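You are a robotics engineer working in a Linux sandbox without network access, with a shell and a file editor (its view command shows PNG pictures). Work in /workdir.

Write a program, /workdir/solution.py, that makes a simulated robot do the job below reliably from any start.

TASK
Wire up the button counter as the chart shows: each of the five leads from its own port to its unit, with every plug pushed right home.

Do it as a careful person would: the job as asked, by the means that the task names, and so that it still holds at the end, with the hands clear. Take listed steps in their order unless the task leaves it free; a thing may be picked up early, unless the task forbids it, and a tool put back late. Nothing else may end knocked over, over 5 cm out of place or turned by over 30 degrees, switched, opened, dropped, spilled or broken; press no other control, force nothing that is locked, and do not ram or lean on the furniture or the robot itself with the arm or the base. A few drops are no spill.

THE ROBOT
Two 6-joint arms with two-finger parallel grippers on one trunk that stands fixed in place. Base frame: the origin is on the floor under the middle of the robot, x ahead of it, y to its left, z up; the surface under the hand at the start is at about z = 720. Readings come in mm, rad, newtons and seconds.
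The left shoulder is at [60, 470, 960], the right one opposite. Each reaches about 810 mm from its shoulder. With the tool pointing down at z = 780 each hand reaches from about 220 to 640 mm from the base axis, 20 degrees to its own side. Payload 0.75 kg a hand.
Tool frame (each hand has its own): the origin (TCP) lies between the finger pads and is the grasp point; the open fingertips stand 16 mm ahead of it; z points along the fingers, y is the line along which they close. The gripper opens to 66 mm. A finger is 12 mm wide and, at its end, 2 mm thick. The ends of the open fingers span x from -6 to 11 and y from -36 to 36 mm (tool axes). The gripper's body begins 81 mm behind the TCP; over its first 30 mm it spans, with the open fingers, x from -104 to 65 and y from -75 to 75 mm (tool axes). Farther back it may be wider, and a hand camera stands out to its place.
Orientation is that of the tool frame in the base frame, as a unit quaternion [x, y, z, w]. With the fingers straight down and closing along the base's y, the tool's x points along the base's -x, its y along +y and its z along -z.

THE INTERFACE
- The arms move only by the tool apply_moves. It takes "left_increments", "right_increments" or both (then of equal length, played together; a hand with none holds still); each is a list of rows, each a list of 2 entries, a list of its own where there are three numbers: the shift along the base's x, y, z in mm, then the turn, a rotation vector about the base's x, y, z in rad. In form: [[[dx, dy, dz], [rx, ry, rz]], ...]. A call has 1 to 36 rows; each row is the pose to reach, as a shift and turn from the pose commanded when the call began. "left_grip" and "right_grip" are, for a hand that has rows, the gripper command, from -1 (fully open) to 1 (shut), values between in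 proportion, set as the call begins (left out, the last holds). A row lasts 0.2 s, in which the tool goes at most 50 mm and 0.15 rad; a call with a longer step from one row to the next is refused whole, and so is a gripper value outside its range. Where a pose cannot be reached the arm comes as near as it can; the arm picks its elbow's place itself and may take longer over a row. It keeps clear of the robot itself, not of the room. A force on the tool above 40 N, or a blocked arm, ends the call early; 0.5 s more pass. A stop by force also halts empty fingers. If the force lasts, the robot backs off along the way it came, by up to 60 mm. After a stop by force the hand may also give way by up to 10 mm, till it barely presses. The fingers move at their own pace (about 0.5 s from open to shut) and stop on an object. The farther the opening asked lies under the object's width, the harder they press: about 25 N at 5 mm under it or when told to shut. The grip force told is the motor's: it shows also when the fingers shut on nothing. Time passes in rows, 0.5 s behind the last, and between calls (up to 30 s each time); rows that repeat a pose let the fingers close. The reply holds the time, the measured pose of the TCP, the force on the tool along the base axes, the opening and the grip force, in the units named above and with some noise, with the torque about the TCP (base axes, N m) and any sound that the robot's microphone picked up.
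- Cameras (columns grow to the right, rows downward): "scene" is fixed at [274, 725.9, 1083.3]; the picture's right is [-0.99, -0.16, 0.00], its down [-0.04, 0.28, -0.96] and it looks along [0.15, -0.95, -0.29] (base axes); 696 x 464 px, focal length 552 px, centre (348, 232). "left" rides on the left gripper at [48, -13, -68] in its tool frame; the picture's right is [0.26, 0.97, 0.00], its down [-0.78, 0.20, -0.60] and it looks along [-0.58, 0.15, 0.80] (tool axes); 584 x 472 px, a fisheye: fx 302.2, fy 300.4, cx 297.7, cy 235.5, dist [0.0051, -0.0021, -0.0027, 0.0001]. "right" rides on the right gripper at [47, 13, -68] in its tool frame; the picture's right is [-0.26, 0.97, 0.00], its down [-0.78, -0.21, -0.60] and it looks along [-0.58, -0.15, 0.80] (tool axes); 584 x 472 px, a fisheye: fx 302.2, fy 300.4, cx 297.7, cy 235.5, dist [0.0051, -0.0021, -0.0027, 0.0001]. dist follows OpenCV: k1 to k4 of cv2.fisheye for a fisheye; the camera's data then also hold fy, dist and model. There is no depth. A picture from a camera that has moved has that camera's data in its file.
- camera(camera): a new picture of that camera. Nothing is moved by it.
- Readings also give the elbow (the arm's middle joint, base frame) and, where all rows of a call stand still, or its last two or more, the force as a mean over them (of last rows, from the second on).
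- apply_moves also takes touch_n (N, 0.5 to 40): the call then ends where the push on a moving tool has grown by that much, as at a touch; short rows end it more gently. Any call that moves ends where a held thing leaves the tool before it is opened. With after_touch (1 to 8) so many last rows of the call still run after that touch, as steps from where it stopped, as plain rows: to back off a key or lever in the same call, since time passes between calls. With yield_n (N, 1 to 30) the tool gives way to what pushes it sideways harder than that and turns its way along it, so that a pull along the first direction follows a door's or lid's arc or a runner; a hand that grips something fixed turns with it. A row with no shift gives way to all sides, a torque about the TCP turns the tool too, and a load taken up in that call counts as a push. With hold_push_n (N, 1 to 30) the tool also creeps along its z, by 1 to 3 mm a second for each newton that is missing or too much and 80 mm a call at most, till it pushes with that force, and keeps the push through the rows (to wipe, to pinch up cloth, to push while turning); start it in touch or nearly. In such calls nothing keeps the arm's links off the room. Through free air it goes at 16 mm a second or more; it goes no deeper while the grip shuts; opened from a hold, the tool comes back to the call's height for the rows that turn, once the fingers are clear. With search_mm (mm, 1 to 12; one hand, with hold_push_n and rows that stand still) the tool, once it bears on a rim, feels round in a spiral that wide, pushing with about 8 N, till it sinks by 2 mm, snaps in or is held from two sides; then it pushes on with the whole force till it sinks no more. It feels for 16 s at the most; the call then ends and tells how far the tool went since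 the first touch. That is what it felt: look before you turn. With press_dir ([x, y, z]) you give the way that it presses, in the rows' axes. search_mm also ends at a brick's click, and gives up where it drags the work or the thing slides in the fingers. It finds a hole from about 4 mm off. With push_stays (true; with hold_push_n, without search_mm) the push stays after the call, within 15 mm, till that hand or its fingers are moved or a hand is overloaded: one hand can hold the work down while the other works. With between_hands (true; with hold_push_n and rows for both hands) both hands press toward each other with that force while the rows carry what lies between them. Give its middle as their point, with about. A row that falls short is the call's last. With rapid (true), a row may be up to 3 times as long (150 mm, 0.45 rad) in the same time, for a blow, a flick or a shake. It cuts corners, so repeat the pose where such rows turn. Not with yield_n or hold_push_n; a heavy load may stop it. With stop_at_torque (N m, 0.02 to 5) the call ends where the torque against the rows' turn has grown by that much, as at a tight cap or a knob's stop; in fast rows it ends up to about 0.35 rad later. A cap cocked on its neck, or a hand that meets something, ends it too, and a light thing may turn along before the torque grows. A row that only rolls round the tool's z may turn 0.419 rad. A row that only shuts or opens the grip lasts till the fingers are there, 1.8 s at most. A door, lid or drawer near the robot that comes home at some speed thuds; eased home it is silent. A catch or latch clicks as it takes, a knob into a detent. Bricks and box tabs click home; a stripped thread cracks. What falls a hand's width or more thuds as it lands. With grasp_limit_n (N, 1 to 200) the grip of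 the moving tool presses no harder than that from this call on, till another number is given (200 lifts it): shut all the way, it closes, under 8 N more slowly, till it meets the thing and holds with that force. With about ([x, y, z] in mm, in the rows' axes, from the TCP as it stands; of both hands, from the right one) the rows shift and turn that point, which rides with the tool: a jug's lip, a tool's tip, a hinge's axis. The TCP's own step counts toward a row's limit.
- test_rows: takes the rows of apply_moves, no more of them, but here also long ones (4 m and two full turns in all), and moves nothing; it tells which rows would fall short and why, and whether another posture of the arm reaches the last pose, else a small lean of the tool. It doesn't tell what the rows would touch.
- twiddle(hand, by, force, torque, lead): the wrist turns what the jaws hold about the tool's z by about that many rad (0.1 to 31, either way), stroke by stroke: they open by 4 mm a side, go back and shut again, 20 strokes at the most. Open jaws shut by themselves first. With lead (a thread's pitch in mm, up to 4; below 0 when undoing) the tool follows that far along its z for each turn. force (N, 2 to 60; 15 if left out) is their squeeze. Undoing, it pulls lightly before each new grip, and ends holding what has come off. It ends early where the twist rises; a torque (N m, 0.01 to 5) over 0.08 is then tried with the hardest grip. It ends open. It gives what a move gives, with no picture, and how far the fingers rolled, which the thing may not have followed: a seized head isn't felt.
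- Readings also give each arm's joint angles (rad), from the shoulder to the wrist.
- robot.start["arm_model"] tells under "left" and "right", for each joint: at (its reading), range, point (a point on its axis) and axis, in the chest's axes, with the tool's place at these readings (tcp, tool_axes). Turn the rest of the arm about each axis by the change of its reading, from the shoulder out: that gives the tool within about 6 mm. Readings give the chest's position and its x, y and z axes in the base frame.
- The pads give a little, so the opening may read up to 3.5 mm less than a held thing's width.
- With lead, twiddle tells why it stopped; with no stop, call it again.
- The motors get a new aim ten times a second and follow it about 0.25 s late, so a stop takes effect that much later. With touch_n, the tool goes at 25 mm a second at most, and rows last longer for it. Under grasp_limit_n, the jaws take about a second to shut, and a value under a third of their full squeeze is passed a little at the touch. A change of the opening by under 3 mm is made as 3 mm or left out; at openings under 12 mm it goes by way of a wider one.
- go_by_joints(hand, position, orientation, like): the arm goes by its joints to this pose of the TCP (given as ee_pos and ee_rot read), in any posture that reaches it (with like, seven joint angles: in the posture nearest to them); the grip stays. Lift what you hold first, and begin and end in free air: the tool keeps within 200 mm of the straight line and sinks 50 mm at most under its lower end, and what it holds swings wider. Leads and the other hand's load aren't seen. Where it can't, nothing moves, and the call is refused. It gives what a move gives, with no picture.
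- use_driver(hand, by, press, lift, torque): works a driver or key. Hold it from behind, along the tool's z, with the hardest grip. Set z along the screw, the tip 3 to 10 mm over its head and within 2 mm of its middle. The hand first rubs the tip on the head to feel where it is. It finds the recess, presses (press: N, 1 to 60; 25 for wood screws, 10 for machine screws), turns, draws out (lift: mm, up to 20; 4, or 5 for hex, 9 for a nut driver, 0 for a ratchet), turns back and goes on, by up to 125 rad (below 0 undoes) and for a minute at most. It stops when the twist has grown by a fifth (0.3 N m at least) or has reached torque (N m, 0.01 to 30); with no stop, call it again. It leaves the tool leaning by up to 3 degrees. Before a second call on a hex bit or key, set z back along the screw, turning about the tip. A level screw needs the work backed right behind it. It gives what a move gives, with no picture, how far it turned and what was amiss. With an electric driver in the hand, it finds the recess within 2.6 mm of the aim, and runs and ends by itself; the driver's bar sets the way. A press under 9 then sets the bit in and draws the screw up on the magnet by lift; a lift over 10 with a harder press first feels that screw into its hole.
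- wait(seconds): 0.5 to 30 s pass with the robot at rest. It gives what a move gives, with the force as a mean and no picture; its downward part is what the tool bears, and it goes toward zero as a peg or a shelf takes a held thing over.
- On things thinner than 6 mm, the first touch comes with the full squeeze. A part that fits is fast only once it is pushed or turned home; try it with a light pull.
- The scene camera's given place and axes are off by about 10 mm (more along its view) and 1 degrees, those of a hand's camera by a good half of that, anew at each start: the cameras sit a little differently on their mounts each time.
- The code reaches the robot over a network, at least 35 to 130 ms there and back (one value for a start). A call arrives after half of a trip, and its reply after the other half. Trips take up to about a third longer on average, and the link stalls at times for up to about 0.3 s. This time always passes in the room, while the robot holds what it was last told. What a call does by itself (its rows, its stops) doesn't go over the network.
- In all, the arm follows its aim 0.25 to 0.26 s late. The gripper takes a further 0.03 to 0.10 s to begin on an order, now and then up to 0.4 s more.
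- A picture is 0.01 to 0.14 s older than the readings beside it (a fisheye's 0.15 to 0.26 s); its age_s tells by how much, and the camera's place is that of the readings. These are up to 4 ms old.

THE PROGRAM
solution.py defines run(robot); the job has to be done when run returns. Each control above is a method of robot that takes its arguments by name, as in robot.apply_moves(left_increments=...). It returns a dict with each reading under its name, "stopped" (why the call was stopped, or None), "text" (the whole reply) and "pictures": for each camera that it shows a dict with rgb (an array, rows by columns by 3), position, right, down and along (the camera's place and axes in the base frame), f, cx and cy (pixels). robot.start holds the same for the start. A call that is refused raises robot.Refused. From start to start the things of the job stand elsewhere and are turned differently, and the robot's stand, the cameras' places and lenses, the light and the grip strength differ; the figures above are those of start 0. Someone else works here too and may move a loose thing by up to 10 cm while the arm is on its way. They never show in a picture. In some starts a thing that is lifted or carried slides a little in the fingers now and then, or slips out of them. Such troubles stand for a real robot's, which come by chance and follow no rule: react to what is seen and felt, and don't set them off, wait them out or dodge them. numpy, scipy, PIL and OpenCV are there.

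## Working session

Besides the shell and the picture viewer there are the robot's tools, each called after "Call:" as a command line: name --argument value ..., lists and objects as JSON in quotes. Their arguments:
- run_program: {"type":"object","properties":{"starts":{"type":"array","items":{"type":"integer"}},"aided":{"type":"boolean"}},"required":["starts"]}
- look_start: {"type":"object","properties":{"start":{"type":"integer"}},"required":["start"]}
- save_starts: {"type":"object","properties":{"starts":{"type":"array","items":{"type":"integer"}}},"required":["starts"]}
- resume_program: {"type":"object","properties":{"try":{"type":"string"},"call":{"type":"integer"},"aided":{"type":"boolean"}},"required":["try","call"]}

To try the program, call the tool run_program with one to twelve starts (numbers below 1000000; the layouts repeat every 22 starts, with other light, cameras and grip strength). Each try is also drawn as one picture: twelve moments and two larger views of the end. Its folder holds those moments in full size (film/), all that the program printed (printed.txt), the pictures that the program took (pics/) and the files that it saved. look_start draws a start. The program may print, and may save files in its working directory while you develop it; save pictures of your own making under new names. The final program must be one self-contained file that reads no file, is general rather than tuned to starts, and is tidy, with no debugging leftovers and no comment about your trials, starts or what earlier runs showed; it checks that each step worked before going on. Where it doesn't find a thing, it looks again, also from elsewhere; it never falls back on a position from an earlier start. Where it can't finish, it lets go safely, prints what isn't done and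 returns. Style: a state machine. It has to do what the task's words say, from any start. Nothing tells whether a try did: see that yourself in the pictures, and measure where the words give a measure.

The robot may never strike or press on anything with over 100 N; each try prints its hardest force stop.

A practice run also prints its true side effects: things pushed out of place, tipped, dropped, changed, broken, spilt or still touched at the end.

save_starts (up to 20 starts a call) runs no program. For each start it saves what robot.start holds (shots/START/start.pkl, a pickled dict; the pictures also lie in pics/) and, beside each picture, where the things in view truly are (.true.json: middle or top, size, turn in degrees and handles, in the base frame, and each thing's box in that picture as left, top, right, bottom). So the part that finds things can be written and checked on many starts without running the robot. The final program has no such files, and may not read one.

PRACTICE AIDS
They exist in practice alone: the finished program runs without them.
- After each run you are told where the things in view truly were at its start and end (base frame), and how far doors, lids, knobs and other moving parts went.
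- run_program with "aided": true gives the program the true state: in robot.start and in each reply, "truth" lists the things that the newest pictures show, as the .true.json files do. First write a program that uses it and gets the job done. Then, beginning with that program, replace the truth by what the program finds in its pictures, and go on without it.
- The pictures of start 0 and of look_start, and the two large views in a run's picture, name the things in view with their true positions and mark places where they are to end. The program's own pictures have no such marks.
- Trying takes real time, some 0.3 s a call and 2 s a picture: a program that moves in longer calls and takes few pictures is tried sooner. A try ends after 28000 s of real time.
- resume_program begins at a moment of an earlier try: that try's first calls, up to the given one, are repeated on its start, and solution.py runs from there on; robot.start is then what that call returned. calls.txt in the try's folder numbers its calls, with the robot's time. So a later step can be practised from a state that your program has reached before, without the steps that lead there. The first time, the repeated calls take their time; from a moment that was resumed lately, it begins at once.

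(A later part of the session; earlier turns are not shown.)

View /workdir/runs/016_start17/film.png

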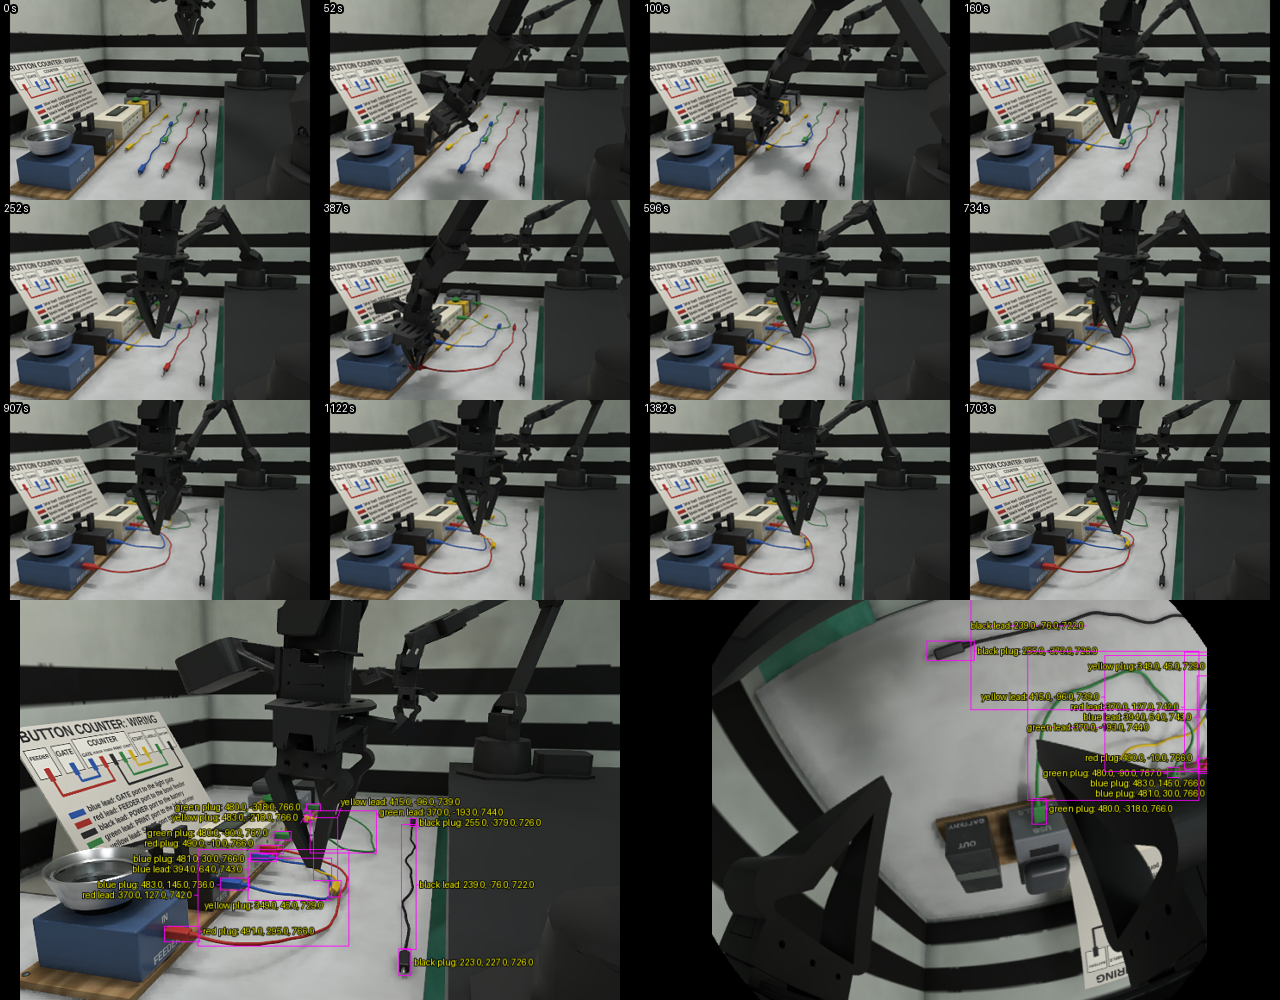

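```bash
cd /workdir && ls && wc -l src/*.py && cat src/a_geometry.py src/b_board.py
```

```text
__pycache__
ba.py
boxes.py
build.sh
core.py
dev.py
devrun.py
devsol.py
exp.py
ffit.py
ffit2.py
font.py
fr.py
fr2.py
geo.py
kfit.py
kin.py
lagfit.py
lay.py
mont.py
ortho.py
ortho2.py
ortho3.py
ov.py
pfit.py
pics
reach.py
reg.py
runs
sfm.py
shots
solution.py
src
start0
stiff.py
tfind.py
thold.py
tlag.py
tmp
tplan.py
  119 src/a_geometry.py
  154 src/b_board.py
  297 src/c_arm.py
  225 src/d_plugs.py
  172 src/e_plan.py
  346 src/f_job.py
 1313 total
from itertools import product
from typing import NamedTuple

import cv2
import numpy as np
from scipy.spatial.transform import Rotation

# ---------------------------------------------------------------- geometry
# Lengths are in mm. A pose is a 4 x 4 matrix.

UP = np.array([0.0, 0.0, 1.0])


def pose_of(rotation=np.eye(3), position=(0, 0, 0)):
    pose = np.eye(4)
    pose[:3, :3], pose[:3, 3] = rotation, position
    return pose


def shift(x=0.0, y=0.0, z=0.0):
    return pose_of(position=(x, y, z))


def turn(yaw=0.0, pitch=0.0, roll=0.0):
    """A turn about z, then y, then x, in degrees."""
    return pose_of(Rotation.from_euler("ZYX", [yaw, pitch, roll], degrees=True).as_matrix())


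def inv(pose):
    return pose_of(pose[:3, :3].T, -pose[:3, :3].T @ pose[:3, 3])


def apply(pose, points):
    return np.asarray(points, float) @ pose[:3, :3].T + pose[:3, 3]


def twist(step):
    """The pose that a shift and a rotation vector (six numbers) stand for."""
    return pose_of(cv2.Rodrigues(np.array(step[3:6], float))[0], step[:3])


def untwist(pose):
    return np.r_[pose[:3, 3], Rotation.from_matrix(pose[:3, :3]).as_rotvec()]


def unit(vectors):
    return vectors / (np.linalg.norm(vectors, axis=-1, keepdims=True) + 1e-12)


def heading(pose):
    """The direction of a pose's x axis on the table, in degrees."""
    return np.degrees(np.arctan2(pose[1, 0], pose[0, 0]))


def solve(residuals, start, spread, soft=1.0, rounds=6):
    """Robust Gauss-Newton fit of parameters that are expected within `spread` of zero.

    `residuals` gives one row for each measurement, in units of its noise.
    Returns the parameters, their covariance and the size of each row's misfit.
    """
    x, spread = np.array(start, float), np.asarray(spread, float)
    for _ in range(rounds):
        r = residuals(x)
        r = r.reshape(len(r), -1)
        weight = np.repeat(1 / (1 + (r ** 2).sum(1) / soft ** 2), r.shape[1])
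        jac = np.array([(residuals(x + 1e-3 * step).ravel() - r.ravel()) * 1e3 for step in np.diag(spread)])
        normal = (jac * weight) @ jac.T + np.eye(len(x))
        x -= spread * np.linalg.solve(normal, (jac * weight) @ r.ravel() + x / spread)
    r = residuals(x)
    return x, np.linalg.inv(normal) * np.outer(spread, spread), np.linalg.norm(r.reshape(len(r), -1), axis=1)


class Picture:
    """A hand camera's picture with its fisheye lens. Points are given in the camera's own frame."""

    def __init__(self, data):
        self.rgb = data["rgb"].astype(np.float32)
        self.grey, self.tints = self.rgb.mean(2), {}
        self.focal = np.array([data["f"], data["fy"]])
        self.centre = np.array([data["cx"], data["cy"]])
        self.dist = np.r_[np.asarray(data["dist"])[::-1], 1.0]
        axes = Rotation.from_matrix(np.array([data["right"], data["down"], data["along"]]).T)
        self.read_pose = pose_of(axes.as_matrix(), data["position"])

    def project(self, points):
        radius = np.hypot(points[..., 0], points[..., 1]) + 1e-9
        angle = np.arctan2(radius, points[..., 2])
        bent = np.where(angle < 1.3, np.polyval(self.dist, angle ** 2), 2.0) * angle
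        return points[..., :2] * (bent / radius)[..., None] * self.focal + self.centre

    def rays(self, pixels):
        flat = (np.asarray(pixels, float) - self.centre) / self.focal
        bent = np.linalg.norm(flat, axis=-1, keepdims=True) + 1e-9
        angle = bent
        for _ in range(4):
            angle = bent / np.polyval(self.dist, angle ** 2)
        return np.concatenate([flat * np.sin(angle) / bent, np.cos(angle)], -1)

    def shows(self, pixels, margin=4):
        """Which pixels lie inside both the frame and the lens's circle."""
        size = np.array(self.grey.shape[::-1])
        inside = np.all((pixels >= margin) & (pixels < size - margin), -1)
        return inside & (np.linalg.norm(pixels - self.centre, axis=-1) < 1.04 * self.focal[0] - margin)

    def sample(self, pixels, image=None):
        pixels = np.ascontiguousarray(pixels, np.float32)
        return cv2.remap(self.grey if image is None else image, pixels, None, cv2.INTER_LINEAR,
                         borderMode=cv2.BORDER_REPLICATE)


def summit(values):
    """The place of an array's highest value, to a fraction of a cell, and that value."""
    index = np.unravel_index(np.argmax(values), values.shape)
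    place = np.array(index, float)
    for axis, i in enumerate(index):
        if 0 < i < values.shape[axis] - 1:
            a, b, c = (values[index[:axis] + (i + k,) + index[axis + 1:]] for k in (-1, 0, 1))
            place[axis] += 0.5 * (a - c) / min(a - 2 * b + c, -1e-9)
    return place, float(values[index])


# ---------------------------------------------------------------- the board
# Board frame: the origin is the mouth of the POWER port, x runs into the units' common
# front plane, y to the left and z up.

PORT_HEIGHT = 45.5

# Strokes of the capitals printed on the units: advance and polylines, in percent of their height.
GLYPHS = {
    "A": (105, [[14, 6, 52, 94, 91, 6], [30, 33, 75, 33]]),
    "B": (105, [[20, 8, 20, 92, 65, 92, 80, 84, 82, 66, 62, 52, 20, 52], [62, 52, 84, 42, 88, 26, 80, 13, 62, 8, 20, 8]]),
    "C": (105, [[88, 72, 76, 88, 55, 93, 32, 87, 19, 68, 16, 50, 19, 32, 32, 13, 55, 7, 77, 13, 89, 30]]),
    "D": (105, [[20, 8, 20, 92, 52, 92, 76, 83, 88, 62, 88, 38, 76, 17, 52, 8, 20, 8]]),
    "E": (97, [[81, 92, 20, 92, 20, 8, 83, 8], [20, 51, 76, 51]]),
    "F": (89, [[75, 92, 20, 92, 20, 8], [20, 48, 73, 48]]),
    "G": (113, [[90, 74, 78, 88, 56, 93, 32, 87, 19, 68, 16, 50, 19, 32, 33, 13, 58, 7, 80, 12, 94, 22, 94, 44, 64, 44]]),
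    "I": (42, [[21, 8, 21, 92]]),
    "L": (89, [[20, 92, 20, 8, 76, 8]]),
    "N": (105, [[19, 8, 19, 92, 27, 92, 78, 8, 86, 8, 86, 92]]),
    "O": (113, [[56, 93, 32, 87, 19, 68, 16, 50, 19, 32, 32, 13, 56, 7, 81, 13, 94, 32, 97, 50, 94, 68, 81, 87, 56, 93]]),
    "P": (97, [[20, 8, 20, 92, 60, 92, 77, 85, 82, 68, 77, 51, 60, 43, 20, 43]]),
    "R": (105, [[20, 8, 20, 92, 65, 92, 82, 85, 87, 70, 82, 54, 65, 46, 20, 46], [62, 46, 88, 8]]),
    "S": (97, [[78, 77, 68, 90, 48, 94, 27, 89, 18, 74, 26, 60, 48, 52, 72, 43, 81, 28, 72, 12, 48, 7, 25, 11, 15, 25]]),
    "T": (89, [[10, 92, 79, 92], [44, 92, 44, 8]]),
    "U": (105, [[19, 92, 19, 36, 26, 15, 52, 7, 79, 15, 86, 36, 86, 92]]),
    "W": (137, [[12, 92, 37, 8, 69, 92, 100, 8, 125, 92]]),
    "Y": (97, [[14, 92, 48, 44, 83, 92], [48, 44, 48, 8]]),
    " ": (40, []),
}
KERNING = {"AT": -11, "TA": -11, "TO": -3, "RY": -5}

# The print: text, middle (y, z), height of the letters, and +1 for light ink or -1 for dark.
WORDS = [
    ("IN", 344.9, 17.6, 8.5, 1), ("FEEDER", 344.8, -22.7, 9.63, 1),
    ("OUT", 195.1, 17.65, 8.49, 1), ("GATE", 195.1, -22.7, 9.39, 1),
    ("GATE", 80.0, 17.7, 8.52, -1), ("FEEDER", 40.0, 17.65, 5.6, -1), ("POWER", 0.0, 17.65, 5.95, -1),
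    ("PRINT", -39.9, 17.7, 7.54, -1), ("START", -80.0, 17.65, 6.98, -1), ("BUTTON COUNTER", 0.1, -22.75, 9.39, -1),
    ("OUT", -168.1, 17.65, 8.49, -1), ("START", -168.2, -22.75, 9.38, -1),
    ("USB", -268.1, 17.65, 8.49, 1), ("LABELS", -268.1, -22.7, 9.36, 1),
    ("OUT", -374.9, 17.65, 8.47, 1), ("BATTERY", -374.9, -22.7, 8.44, 1),
]

# What the hand has to keep clear of: the range in x and y and the top of the board, the units,
# the things that stand on them, the chart, and the sieve and spools beside the board.
OBSTACLES = np.array([
    [-9, 200, -420, 415, -33], [0, 200, -408, 400, 32], [25, 200, -310, -140, 65], [25, 200, 150, 400, 90],
    [8, 200, 285, 403, 90], [135, 300, -200, 200, 300], [-300, 0, 430, 600, -10], [-300, 100, 580, 900, 100],
])


class Panel:
    """The print on the units' fronts, by which a camera finds where it is."""

    CELL, LEFT, TOP = 0.125, 440.0, 50.0

    def __init__(self):
        self.ink = np.zeros((800, 7200), np.float32)
        self.words, self.letters = [], []
        for text, y, z, height, sign in WORDS:
            scale = height / 100
            advances = [GLYPHS[c][0] + KERNING.get(text[i:i + 2], 0) for i, c in enumerate(text)]
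            left = y + sum(advances) * scale / 2
            self.words.append((y, z, left - y + 0.5, height / 2 + 2))
            for letter, advance in zip(text, advances):
                width, strokes = GLYPHS[letter]
                for stroke in strokes:
                    self._draw(np.c_[left - np.array(stroke[::2]) * scale, z + (np.array(stroke[1::2]) - 50) * scale],
                               0.19 * height, sign)
                if strokes:
                    self.letters.append((left - width * scale / 2, z, max(width, 90) * scale / 2, height / 2 + 1.2))
                left -= advance * scale

    def _draw(self, line, thickness, sign):
        cells = np.round(([self.LEFT, self.TOP] - line) / self.CELL * 16).astype(np.int32)
        cv2.polylines(self.ink, [cells], False, sign, int(round(thickness / self.CELL)), shift=4)

    def _template(self, ys, zs, blur):
        """The print at these places, blurred by so many mm along y and z."""
        columns, rows = (self.LEFT - ys) / self.CELL, (self.TOP - zs) / self.CELL
        c0, r0 = int(columns[0]) - 40, int(rows[0]) - 40
        patch = self.ink[r0:int(rows[-1]) + 42, c0:int(columns[-1]) + 42]
        patch = cv2.GaussianBlur(patch, (0, 0), blur[0] / self.CELL, sigmaY=blur[1] / self.CELL)
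        return cv2.remap(patch, *np.meshgrid(np.float32(columns - c0), np.float32(rows - r0)), cv2.INTER_LINEAR)

    def _likeness(self, picture, view, mark, reach, cell):
        """How well a mark matches the picture at each shift within reach; None where it can't be seen."""
        y, z, half_width, half_height = mark
        probe = picture.project(apply(view, [[0, y, z], [0, y + 1, z], [0, y, z + 1]]))
        across, upward = probe[1] - probe[0], probe[2] - probe[0]
        area = abs(across[0] * upward[1] - across[1] * upward[0]) + 1e-9
        grain = np.array([np.linalg.norm(upward), np.linalg.norm(across)]) / area
        if not picture.shows(probe[0], 8) or grain.max() > 1.7:
            return None
        n = int(np.ceil(reach / cell))
        ny, nz = int(half_width / cell) + n, int(half_height / cell) + n
        ys, zs = y - cell * np.arange(-ny, ny + 1), z - cell * np.arange(-nz, nz + 1)
        plane = np.stack(np.broadcast_arrays(0.0, ys[None, :], zs[:, None]), -1)
        seen = picture.sample(picture.project(apply(view, plane)))
        template = self._template(ys[n:-n], zs[n:-n], np.maximum(0.8 * grain, 0.5 * cell))
        return cv2.matchTemplate(seen, template, cv2.TM_CCOEFF_NORMED)

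    def _match(self, picture, camera, marks, reach, cell, least):
        """The marks that are found within reach of where they are expected: board points and pixels."""
        view, points, places = inv(camera), [], []
        for mark in marks:
            likeness = self._likeness(picture, view, mark, reach, cell)
            if likeness is None:
                continue
            place, score = summit(likeness)
            n = len(likeness) // 2
            if score > least and np.abs(place - n).max() < n:
                points.append([0, mark[0], mark[1]])
                places.append([0, mark[0] - (place[1] - n) * cell, mark[1] - (place[0] - n) * cell])
        points, places = np.reshape(points, (-1, 3)), np.reshape(places, (-1, 3))
        return points, picture.project(apply(view, places))

    def vote(self, picture, camera, reach):
        """Slides the camera along the fronts to where most words agree. Returns their support and its pose."""
        view = inv(camera)
        maps = [self._likeness(picture, view, word, reach, 1.0) for word in self.words]
        maps = [cv2.dilate(np.maximum(m - 0.4, 0), np.ones((5, 7))) * word[2] ** 0.5
                for m, word in zip(maps, self.words) if m is not None]
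        if not maps:
            return 0.0, camera
        total = cv2.GaussianBlur(sum(maps), (0, 0), 1.5)
        place, support = summit(total)
        down, right = place - len(total) // 2
        return support, shift(0, right, down) @ camera

    def register(self, picture, camera, spread, stages):
        """Refines a camera's pose in the board frame. Returns it with the letters that bear it out.

        `spread` is how far off the pose may be (mm, rad); each stage names marks and how far to seek them.
        """
        step, points, pixels = np.zeros(6), np.zeros((0, 3)), np.zeros((0, 2))
        for marks, reach in stages:
            points, pixels = self._match(picture, camera @ twist(step), marks, reach, 0.25 + reach / 20, 0.72)
            if not len(points):
                continue
            for noise in (0.25 * reach + 1, 0.3):
                step, _, misfit = solve(
                    lambda x: (picture.project(apply(inv(camera @ twist(x)), points)) - pixels) / noise,
                    step, np.repeat(spread, 3), soft=2.0, rounds=4)
            points, pixels = points[misfit < 4], pixels[misfit < 4]
        return camera @ twist(step), points, pixels

    def search(self, picture, camera):
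        """Finds a camera's pose from a guess that may be many cm and some degrees off."""
        guesses = [shift(x, *camera[1:3, 3]) @ turn(yaw) @ pose_of(camera[:3, :3])
                   for x in np.minimum(camera[0, 3] + np.arange(-80, 81, 16), -60) for yaw in (-12, -6, 0, 6, 12)]
        votes = sorted((self.vote(picture, guess, 45) for guess in guesses), key=lambda v: -v[0])
        stages = [(self.words, 8), (self.words, 8), (self.letters, 3), (self.letters, 1.5)]
        return max((self.register(picture, v[1], (25, 0.1), stages) for v in votes[:4]), key=lambda f: len(f[1]))
```

```bash
cd /workdir && cat src/c_arm.py
```

```text
# ---------------------------------------------------------------- the arms

def hand_pose(x, y, z, yaw=0.0, lean=0.0):
    """The tool's pose with the fingers pointing down, and `lean` degrees forward along the heading `yaw`."""
    return shift(x, y, z) @ turn(yaw, 180 - lean)


def loft(*sections):
    """Points that fill a solid of rectangular sections, each given as z and its ranges in x and y."""
    shares = np.linspace(0, 1, 4)
    layers = np.vstack([np.linspace(a, b, 4) for a, b in zip(sections, sections[1:])])
    return np.array([[x0 + u * (x1 - x0), y0 + v * (y1 - y0), z]
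                     for z, x0, x1, y0, y1 in layers for u in shares for v in shares])


FINGER = loft((17.7, -1.3, 9, 0, 2.8), (-16, -13, 15.3, 0, 17), (-40, -27, 32, 0, 33), (-72, -27, 32, 0, 33))
PALM = np.vstack([loft((-72, -22, 22, -78, 78), (-100, -22, 22, -78, 78)),
                  loft((-50, 30, 65, -35, 35), (-100, 30, 65, -35, 35)),
                  loft((-97, -115, 0, -28, 28), (-138, -115, 0, -28, 28))])


def fingers(opening):
    """Points of both fingers in the tool frame."""
    return [(FINGER + [0, opening / 2, 0]) * [1, side, 1] for side in (1, -1)]


def collides(tool, opening):
    """Whether the hand at this pose comes too near an obstacle."""
    shape = np.vstack(fingers(opening) + [PALM])
    margin = (1.5 + 0.04 * (18 - shape[:, 2]))[:, None]
    x, y, z = apply(tool, shape).T[..., None]
    x0, x1, y0, y1, top = OBSTACLES.T
    return bool(((x > x0 - margin) & (x < x1) & (y > y0 - margin) & (y < y1 + margin) & (z < top + margin)).any())


class Linkage:
    """The six joints of one arm, in the base frame."""

    JOINTS = [0, 1, 3, 4, 5, 6]
    SCALE = np.array([1, 1, 1, 200, 200, 200.0])

    def __init__(self, start, side):
        model = {name: np.array(value, float) for name, value in start["arm_model"][side].items()}
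        chest = pose_of(Rotation.from_matrix(np.transpose(start["chest axes"])).as_matrix(), start["chest position"])
        self.at, self.range = model["at"][self.JOINTS], model["range"][self.JOINTS]
        self.points = apply(chest, model["point"][self.JOINTS])
        self.axes = unit(model["axis"][self.JOINTS] @ chest[:3, :3].T)
        self.tool = chest @ pose_of(Rotation.from_matrix(model["tool_axes"].T).as_matrix(), model["tcp"])
        self.wrist = apply(inv(self.tool), self.points[4])
        self.screws = np.zeros((6, 4, 4))
        self.screws[:, :3, :3] = np.cross(np.eye(3), self.axes[:, None])
        self.screws[:, :3, 3] = np.cross(self.points, self.axes)

    def forward(self, angles):
        """The tool's pose, with the joints' axes and a point on each; also for many postures at once."""
        change = (angles - self.at)[..., None, None]
        links = np.eye(4) + np.sin(change) * self.screws + (1 - np.cos(change)) * (self.screws @ self.screws)
        for i in range(1, 6):
            links[..., i, :, :] = links[..., i - 1, :, :] @ links[..., i, :, :]
        axes = (links[..., :3, :3] @ self.axes[..., None])[..., 0]
        points = (links[..., :3, :3] @ self.points[..., None])[..., 0] + links[..., :3, 3]
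        return links[..., 5, :, :] @ self.tool, axes, points

    def loads(self, angles):
        """The lever, in m, with which the hand's weight bears on each joint."""
        tool, axes, points = self.forward(angles)
        hand = tool[..., None, :3, 3] - 110 * tool[..., None, :3, 2]
        return (np.cross(hand - points, -UP) * axes).sum(-1) / 1000

    def bearing(self, tool):
        """The direction from the shoulder to the wrist, and the tool's heading against it, in rad."""
        x, y, _ = apply(tool, self.wrist) - self.points[1]
        side = complex(tool[0, 1], tool[1, 1])
        return np.arctan2(y, x), np.angle(side / complex(-y, x))

    def inverse(self, tool, angles=None):
        """The posture that comes nearest to a pose, and by how many mm it misses."""
        if angles is None:
            angles = np.array([0, 0.5, 1.1, 0, 1.3, 0])
            swing, roll = np.subtract(self.bearing(tool), self.bearing(self.tool))
            angles[[0, 5]] = self.at[[0, 5]] + [swing, roll] * np.sign(self.axes[[0, 5], 2])
        for _ in range(25):
            pose, axes, points = self.forward(angles)
            miss = self.SCALE * np.r_[tool[:3, 3] - pose[:3, 3], cv2.Rodrigues(tool[:3, :3] @ pose[:3, :3].T)[0][:, 0]]
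            if miss @ miss < 1e-3:
                break
            jac = np.c_[np.cross(axes, pose[:3, 3] - points), axes] * self.SCALE
            step = np.linalg.solve(jac @ jac.T + 50 * np.eye(6), jac @ miss)
            angles = np.clip(angles + step * min(1, 0.4 / np.abs(step).max()), *self.range.T)
        return angles, np.linalg.norm(miss)


class Arm:
    """One arm with its hand and camera. Poses are true ones, in the board frame."""

    PLAY = np.array([5.5, 11.5, 8.0, 3.0, 2.5, 6.0]) / 1000
    SAG = np.array([0.0, 42.0, 34.0, 80.0, 80.0, 0.0]) / 1000
    STIFFNESS = np.array([75.0, 200, 200, 60, 80, 40])
    # How large its errors may be: the joints' offsets and sag, and the camera's seat on the hand.
    ERRORS = np.r_[np.full(6, 0.035), 0.001, 0.03, 0.03, 0.05, 0.05, 0.05, 5, 5, 8, np.full(3, 0.01)]

    def __init__(self, rig, side):
        start = rig.robot.start
        self.rig, self.side, self.sign = rig, side, 1 if side == "left" else -1
        self.linkage = Linkage(start, side)
        self.errors, self.lag = np.zeros(len(self.ERRORS)), np.zeros(6)
        self.lens = Picture(start["pictures"][side])
        self.mount = inv(self.linkage.tool) @ self.lens.read_pose
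        self.sightings = []
        self._read(start)

    def _read(self, reply):
        self.reply = reply
        self.width, self.squeeze = reply[self.side + "_grip_width"], reply[self.side + "_grasp_force"]
        self.force = np.array(reply[self.side + "_force"], float)
        tool = pose_of(Rotation.from_quat(reply[self.side + "_ee_rot"]).as_matrix(), reply[self.side + "_ee_pos"])
        self.angles = self.linkage.inverse(tool, np.array(reply[self.side + "_joint angles"])[Linkage.JOINTS])[0]

    def _bend(self, angles, errors):
        return errors[:6] + errors[6:12] * self.linkage.loads(angles)

    def camera_in_base(self, angles, errors):
        return self.linkage.forward(angles + self._bend(angles, errors))[0] @ self.mount @ twist(errors[12:])

    @property
    def seat(self):
        """The camera's pose in the tool frame."""
        return self.mount @ twist(self.errors[12:])

    @property
    def pose(self):
        return inv(self.rig.board) @ self.linkage.forward(self.angles + self._bend(self.angles, self.errors))[0]

    def posture(self, pose):
        """The joints' readings at a pose, and by how many mm they miss it."""
        angles, miss = self.linkage.inverse(self.rig.board @ pose)
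        return angles - self._bend(angles, self.errors), miss

    def strain(self, pose):
        """0 for a pose within easy reach, 1 at the limit of what is safely reached, more beyond."""
        wrist = apply(self.rig.board @ pose, self.linkage.wrist) - self.linkage.points[1]
        stretch = (np.linalg.norm(wrist) - 540) / 48
        if stretch > 1.3:
            return stretch
        angles, miss = self.posture(pose)
        spare = np.minimum(angles - self.linkage.range[:, 0], self.linkage.range[:, 1] - angles)
        return max(0, miss, stretch, (0.4 - spare[[0, 1, 3, 4, 5]].min()) / 0.3, (0.55 - angles[4]) / 0.3,
                   (abs(angles[3]) - 1.3) / 0.6)

    def _command(self, angles, lag):
        """The pose to command so that the joints rest at these readings."""
        return self.linkage.forward(angles + lag - self.SAG * self.linkage.loads(angles))[0]

    def _run(self, path, lags, opening=None, **options):
        """One call: a row for each posture, aimed beyond it by its lag. False if it was stopped."""
        before, first = self.angles, self._command(self.angles, self.lag)
        rows = [[(pose[:3, 3] - first[:3, 3]).tolist(), untwist(pose @ inv(first))[3:].tolist()]
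                for pose in self._command(np.array(path), np.array(lags))]
        if opening is not None:
            options[self.side + "_grip"] = 1 - opening / 33
        self._read(self.rig.robot.apply_moves(**{self.side + "_increments": rows}, **options))
        if "measured" in (self.reply["stopped"] or ""):
            self.lag = self.SAG * self.linkage.loads(self.angles)
        elif self.reply["stopped"]:
            self.lag = np.clip(self.lag + self.angles - before, -self.PLAY, self.PLAY) / 2
        else:
            self.lag = path[-1] + lags[-1] - self.angles
        return not self.reply["stopped"]

    def _line(self, start, end, pace, ease):
        """Postures between two others that keep the tool on a straight line, `pace` mm apart."""
        poses = self.linkage.forward(np.array([start, end]))[0]
        length = max(np.linalg.norm(poses[1, :3, 3] - poses[0, :3, 3]), 2.8 * pace * np.linalg.norm(end - start), 0.1)
        tail = [length - rest for rest in (0.45 * pace, 0.1 * pace, 0) if rest == 0 or ease and length > 2 * rest]
        shares = np.r_[np.linspace(0, tail[0], int(tail[0] / pace) + 2)[1:], tail[1:]][:, None] / length
        path, places = start + shares * (end - start), poses[0, :3, 3] + shares * (poses[1, :3, 3] - poses[0, :3, 3])
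        for _ in range(3):
            tools, axes, points = self.linkage.forward(path)
            jac = np.cross(axes[:, :3], tools[:, None, :3, 3] - points[:, :3]).swapaxes(1, 2)
            path[:, :3] += np.linalg.solve(jac, (places - tools[:, :3, 3])[..., None])[..., 0]
        return list(path)

    def move(self, *poses, pace=32.0, **options):
        """Goes through the poses, aiming beyond them by the joints' friction. False if it was stopped."""
        self.lag = np.clip(self.lag, -1.3 * self.PLAY, 1.3 * self.PLAY)
        line = [self.angles]
        for pose in poses:
            line += self._line(line[-1], self.posture(pose)[0], pace, pose is poses[-1])
        states = [np.array([self.angles, self.lag])]
        for angles in line[1:]:
            change, lag = angles - states[-1][0], states[-1][1]
            way = np.sign(change) * (np.abs(change) > 0.05 * self.PLAY)
            lag = np.where(way != 0, way * np.maximum(way * lag, 0.85 * self.PLAY), lag)
            step = untwist(inv(self._command(*states[-1])) @ self._command(angles, lag))
            parts = int(max(np.linalg.norm(step[:3]) / 46, np.linalg.norm(step[3:]) / 0.138)) + 1
            states += list(np.linspace(states[-1], [angles, lag], parts + 1)[1:])
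        states = np.array(states[1:] + states[-1:])
        return all(self._run(*states[i:i + 36].swapaxes(0, 1), **options) for i in range(0, len(states), 36))

    def travel(self, pose, height=70.0, **options):
        """Goes up, over and down to a pose. False if it didn't get there."""
        ends = [self.pose, pose]
        if np.linalg.norm(untwist(inv(pose) @ self.pose) * [1, 1, 1, 100, 100, 100]) < 50:
            ends = []
        self.move(*[shift(z=height - end[2, 3]) @ end for end in ends if end[2, 3] < height - 5], pose,
                  pace=42, **options)
        return np.linalg.norm(self.pose[:3, 3] - pose[:3, 3]) < 12

    def press(self, pose, point, force, lag):
        """Pushes with a force along the board's x at a point, by winding up each joint for its share of it."""
        angles = self.posture(pose)[0]
        _, axes, points = self.linkage.forward(angles)
        levers = np.cross(axes, apply(self.rig.board, point) - points) @ self.rig.board[:3, 0] / 1000
        start, end = np.array([self.angles, self.lag]), np.array([angles, lag + force * levers / self.STIFFNESS])
        rows = 2 + int(np.abs((end - start).sum(0)).max() / 0.04)
        return self._run(*np.array([*np.linspace(start, end, rows + 1)[1:], end]).swapaxes(0, 1))

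    def grip(self, opening):
        """Moves the fingers alone."""
        return self._run([self.angles] * 3, [self.lag] * 3, opening)

    def look(self):
        """A picture, which also knows the posture it was taken in and where the fingers leave it free."""
        picture = Picture(self.rig.robot.camera(camera=self.side)["pictures"][self.side])
        picture.angles = self.linkage.inverse(picture.read_pose @ inv(self.mount), self.angles)[0]
        picture.arm, picture.free = self, np.ones_like(picture.grey)
        for finger in fingers(self.width):
            pixels = picture.project(apply(inv(self.seat), finger[finger[:, 2] > -41]))
            cv2.fillConvexPoly(picture.free, cv2.convexHull(pixels.astype(np.int32)), 0)
        picture.free[330:] = 0
        picture.free = cv2.erode(picture.free, np.ones((11, 11)))
        return picture

    def camera(self, picture):
        return inv(self.rig.board) @ self.camera_in_base(picture.angles, self.errors)


class Rig:
    """Both arms and the board, with the errors of their readings learnt from sightings of the print."""

    USUAL_BOARD = shift(520, -70, 720 + PORT_HEIGHT)
    BOARD_SPREAD = [100, 100, 5, 0.2]

    def __init__(self, robot):
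        self.robot, self.panel = robot, Panel()
        self.board_offset = np.zeros(4)
        self.arms = [Arm(self, "right"), Arm(self, "left")]

    def _board(self, offset):
        return self.USUAL_BOARD @ twist([*offset[:3], 0, 0, offset[3]])

    @property
    def board(self):
        return self._board(self.board_offset)

    def calibrate(self):
        """Fits the board's place and the arms' errors to all sightings."""
        batches = []
        for arm, part in zip(self.arms, np.split(np.arange(4, 4 + 2 * len(Arm.ERRORS)), 2)):
            if arm.sightings:
                angles, points, pixels = zip(*arm.sightings)
                index = np.repeat(np.arange(len(points)), [len(p) for p in points])
                batches.append((arm, part, np.array(angles), index, np.vstack(points), np.vstack(pixels)))

        def residuals(x):
            rows = []
            for arm, part, angles, index, points, pixels in batches:
                cameras = arm.camera_in_base(angles, x[part])[index]
                rays = np.einsum("nij,ni->nj", cameras[:, :3, :3], apply(self._board(x), points) - cameras[:, :3, 3])
                rows.append(arm.lens.project(rays) - pixels)
            return np.vstack(rows)

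        x = np.concatenate([self.board_offset] + [arm.errors for arm in self.arms])
        spread = np.concatenate([self.BOARD_SPREAD] + [Arm.ERRORS for _ in self.arms])
        for soft in (30, 2):
            x, self.covariance, self.misfit = solve(residuals, x, spread, soft, rounds=2)
        self.board_offset = x[:4]
        self.arms[0].errors, self.arms[1].errors = np.split(x[4:], 2)

    def sight(self, picture):
        """Finds the print in a picture and learns from it. Returns how many letters were found."""
        arm, panel = picture.arm, self.panel
        camera, known = arm.camera(picture), len(arm.sightings)
        if known == 0:
            found = max((panel.search(picture, shift(0, y) @ camera) for y in (0, -65, 65)), key=lambda f: len(f[1]))
        elif known < 5:
            stages = [(panel.words, 8), (panel.words, 6), (panel.letters, 3), (panel.letters, 1.5)]
            found = panel.register(picture, panel.vote(picture, camera, 35)[1], (15, 0.08), stages)
        else:
            found = panel.register(picture, camera, (2, 0.01), [(panel.letters, 3), (panel.letters, 1.5)])
        _, points, pixels = found
        if len(points) >= (12 if known < 5 else 3):
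            arm.sightings.append((picture.angles, points, pixels))
            self.calibrate()
        return len(points)
```

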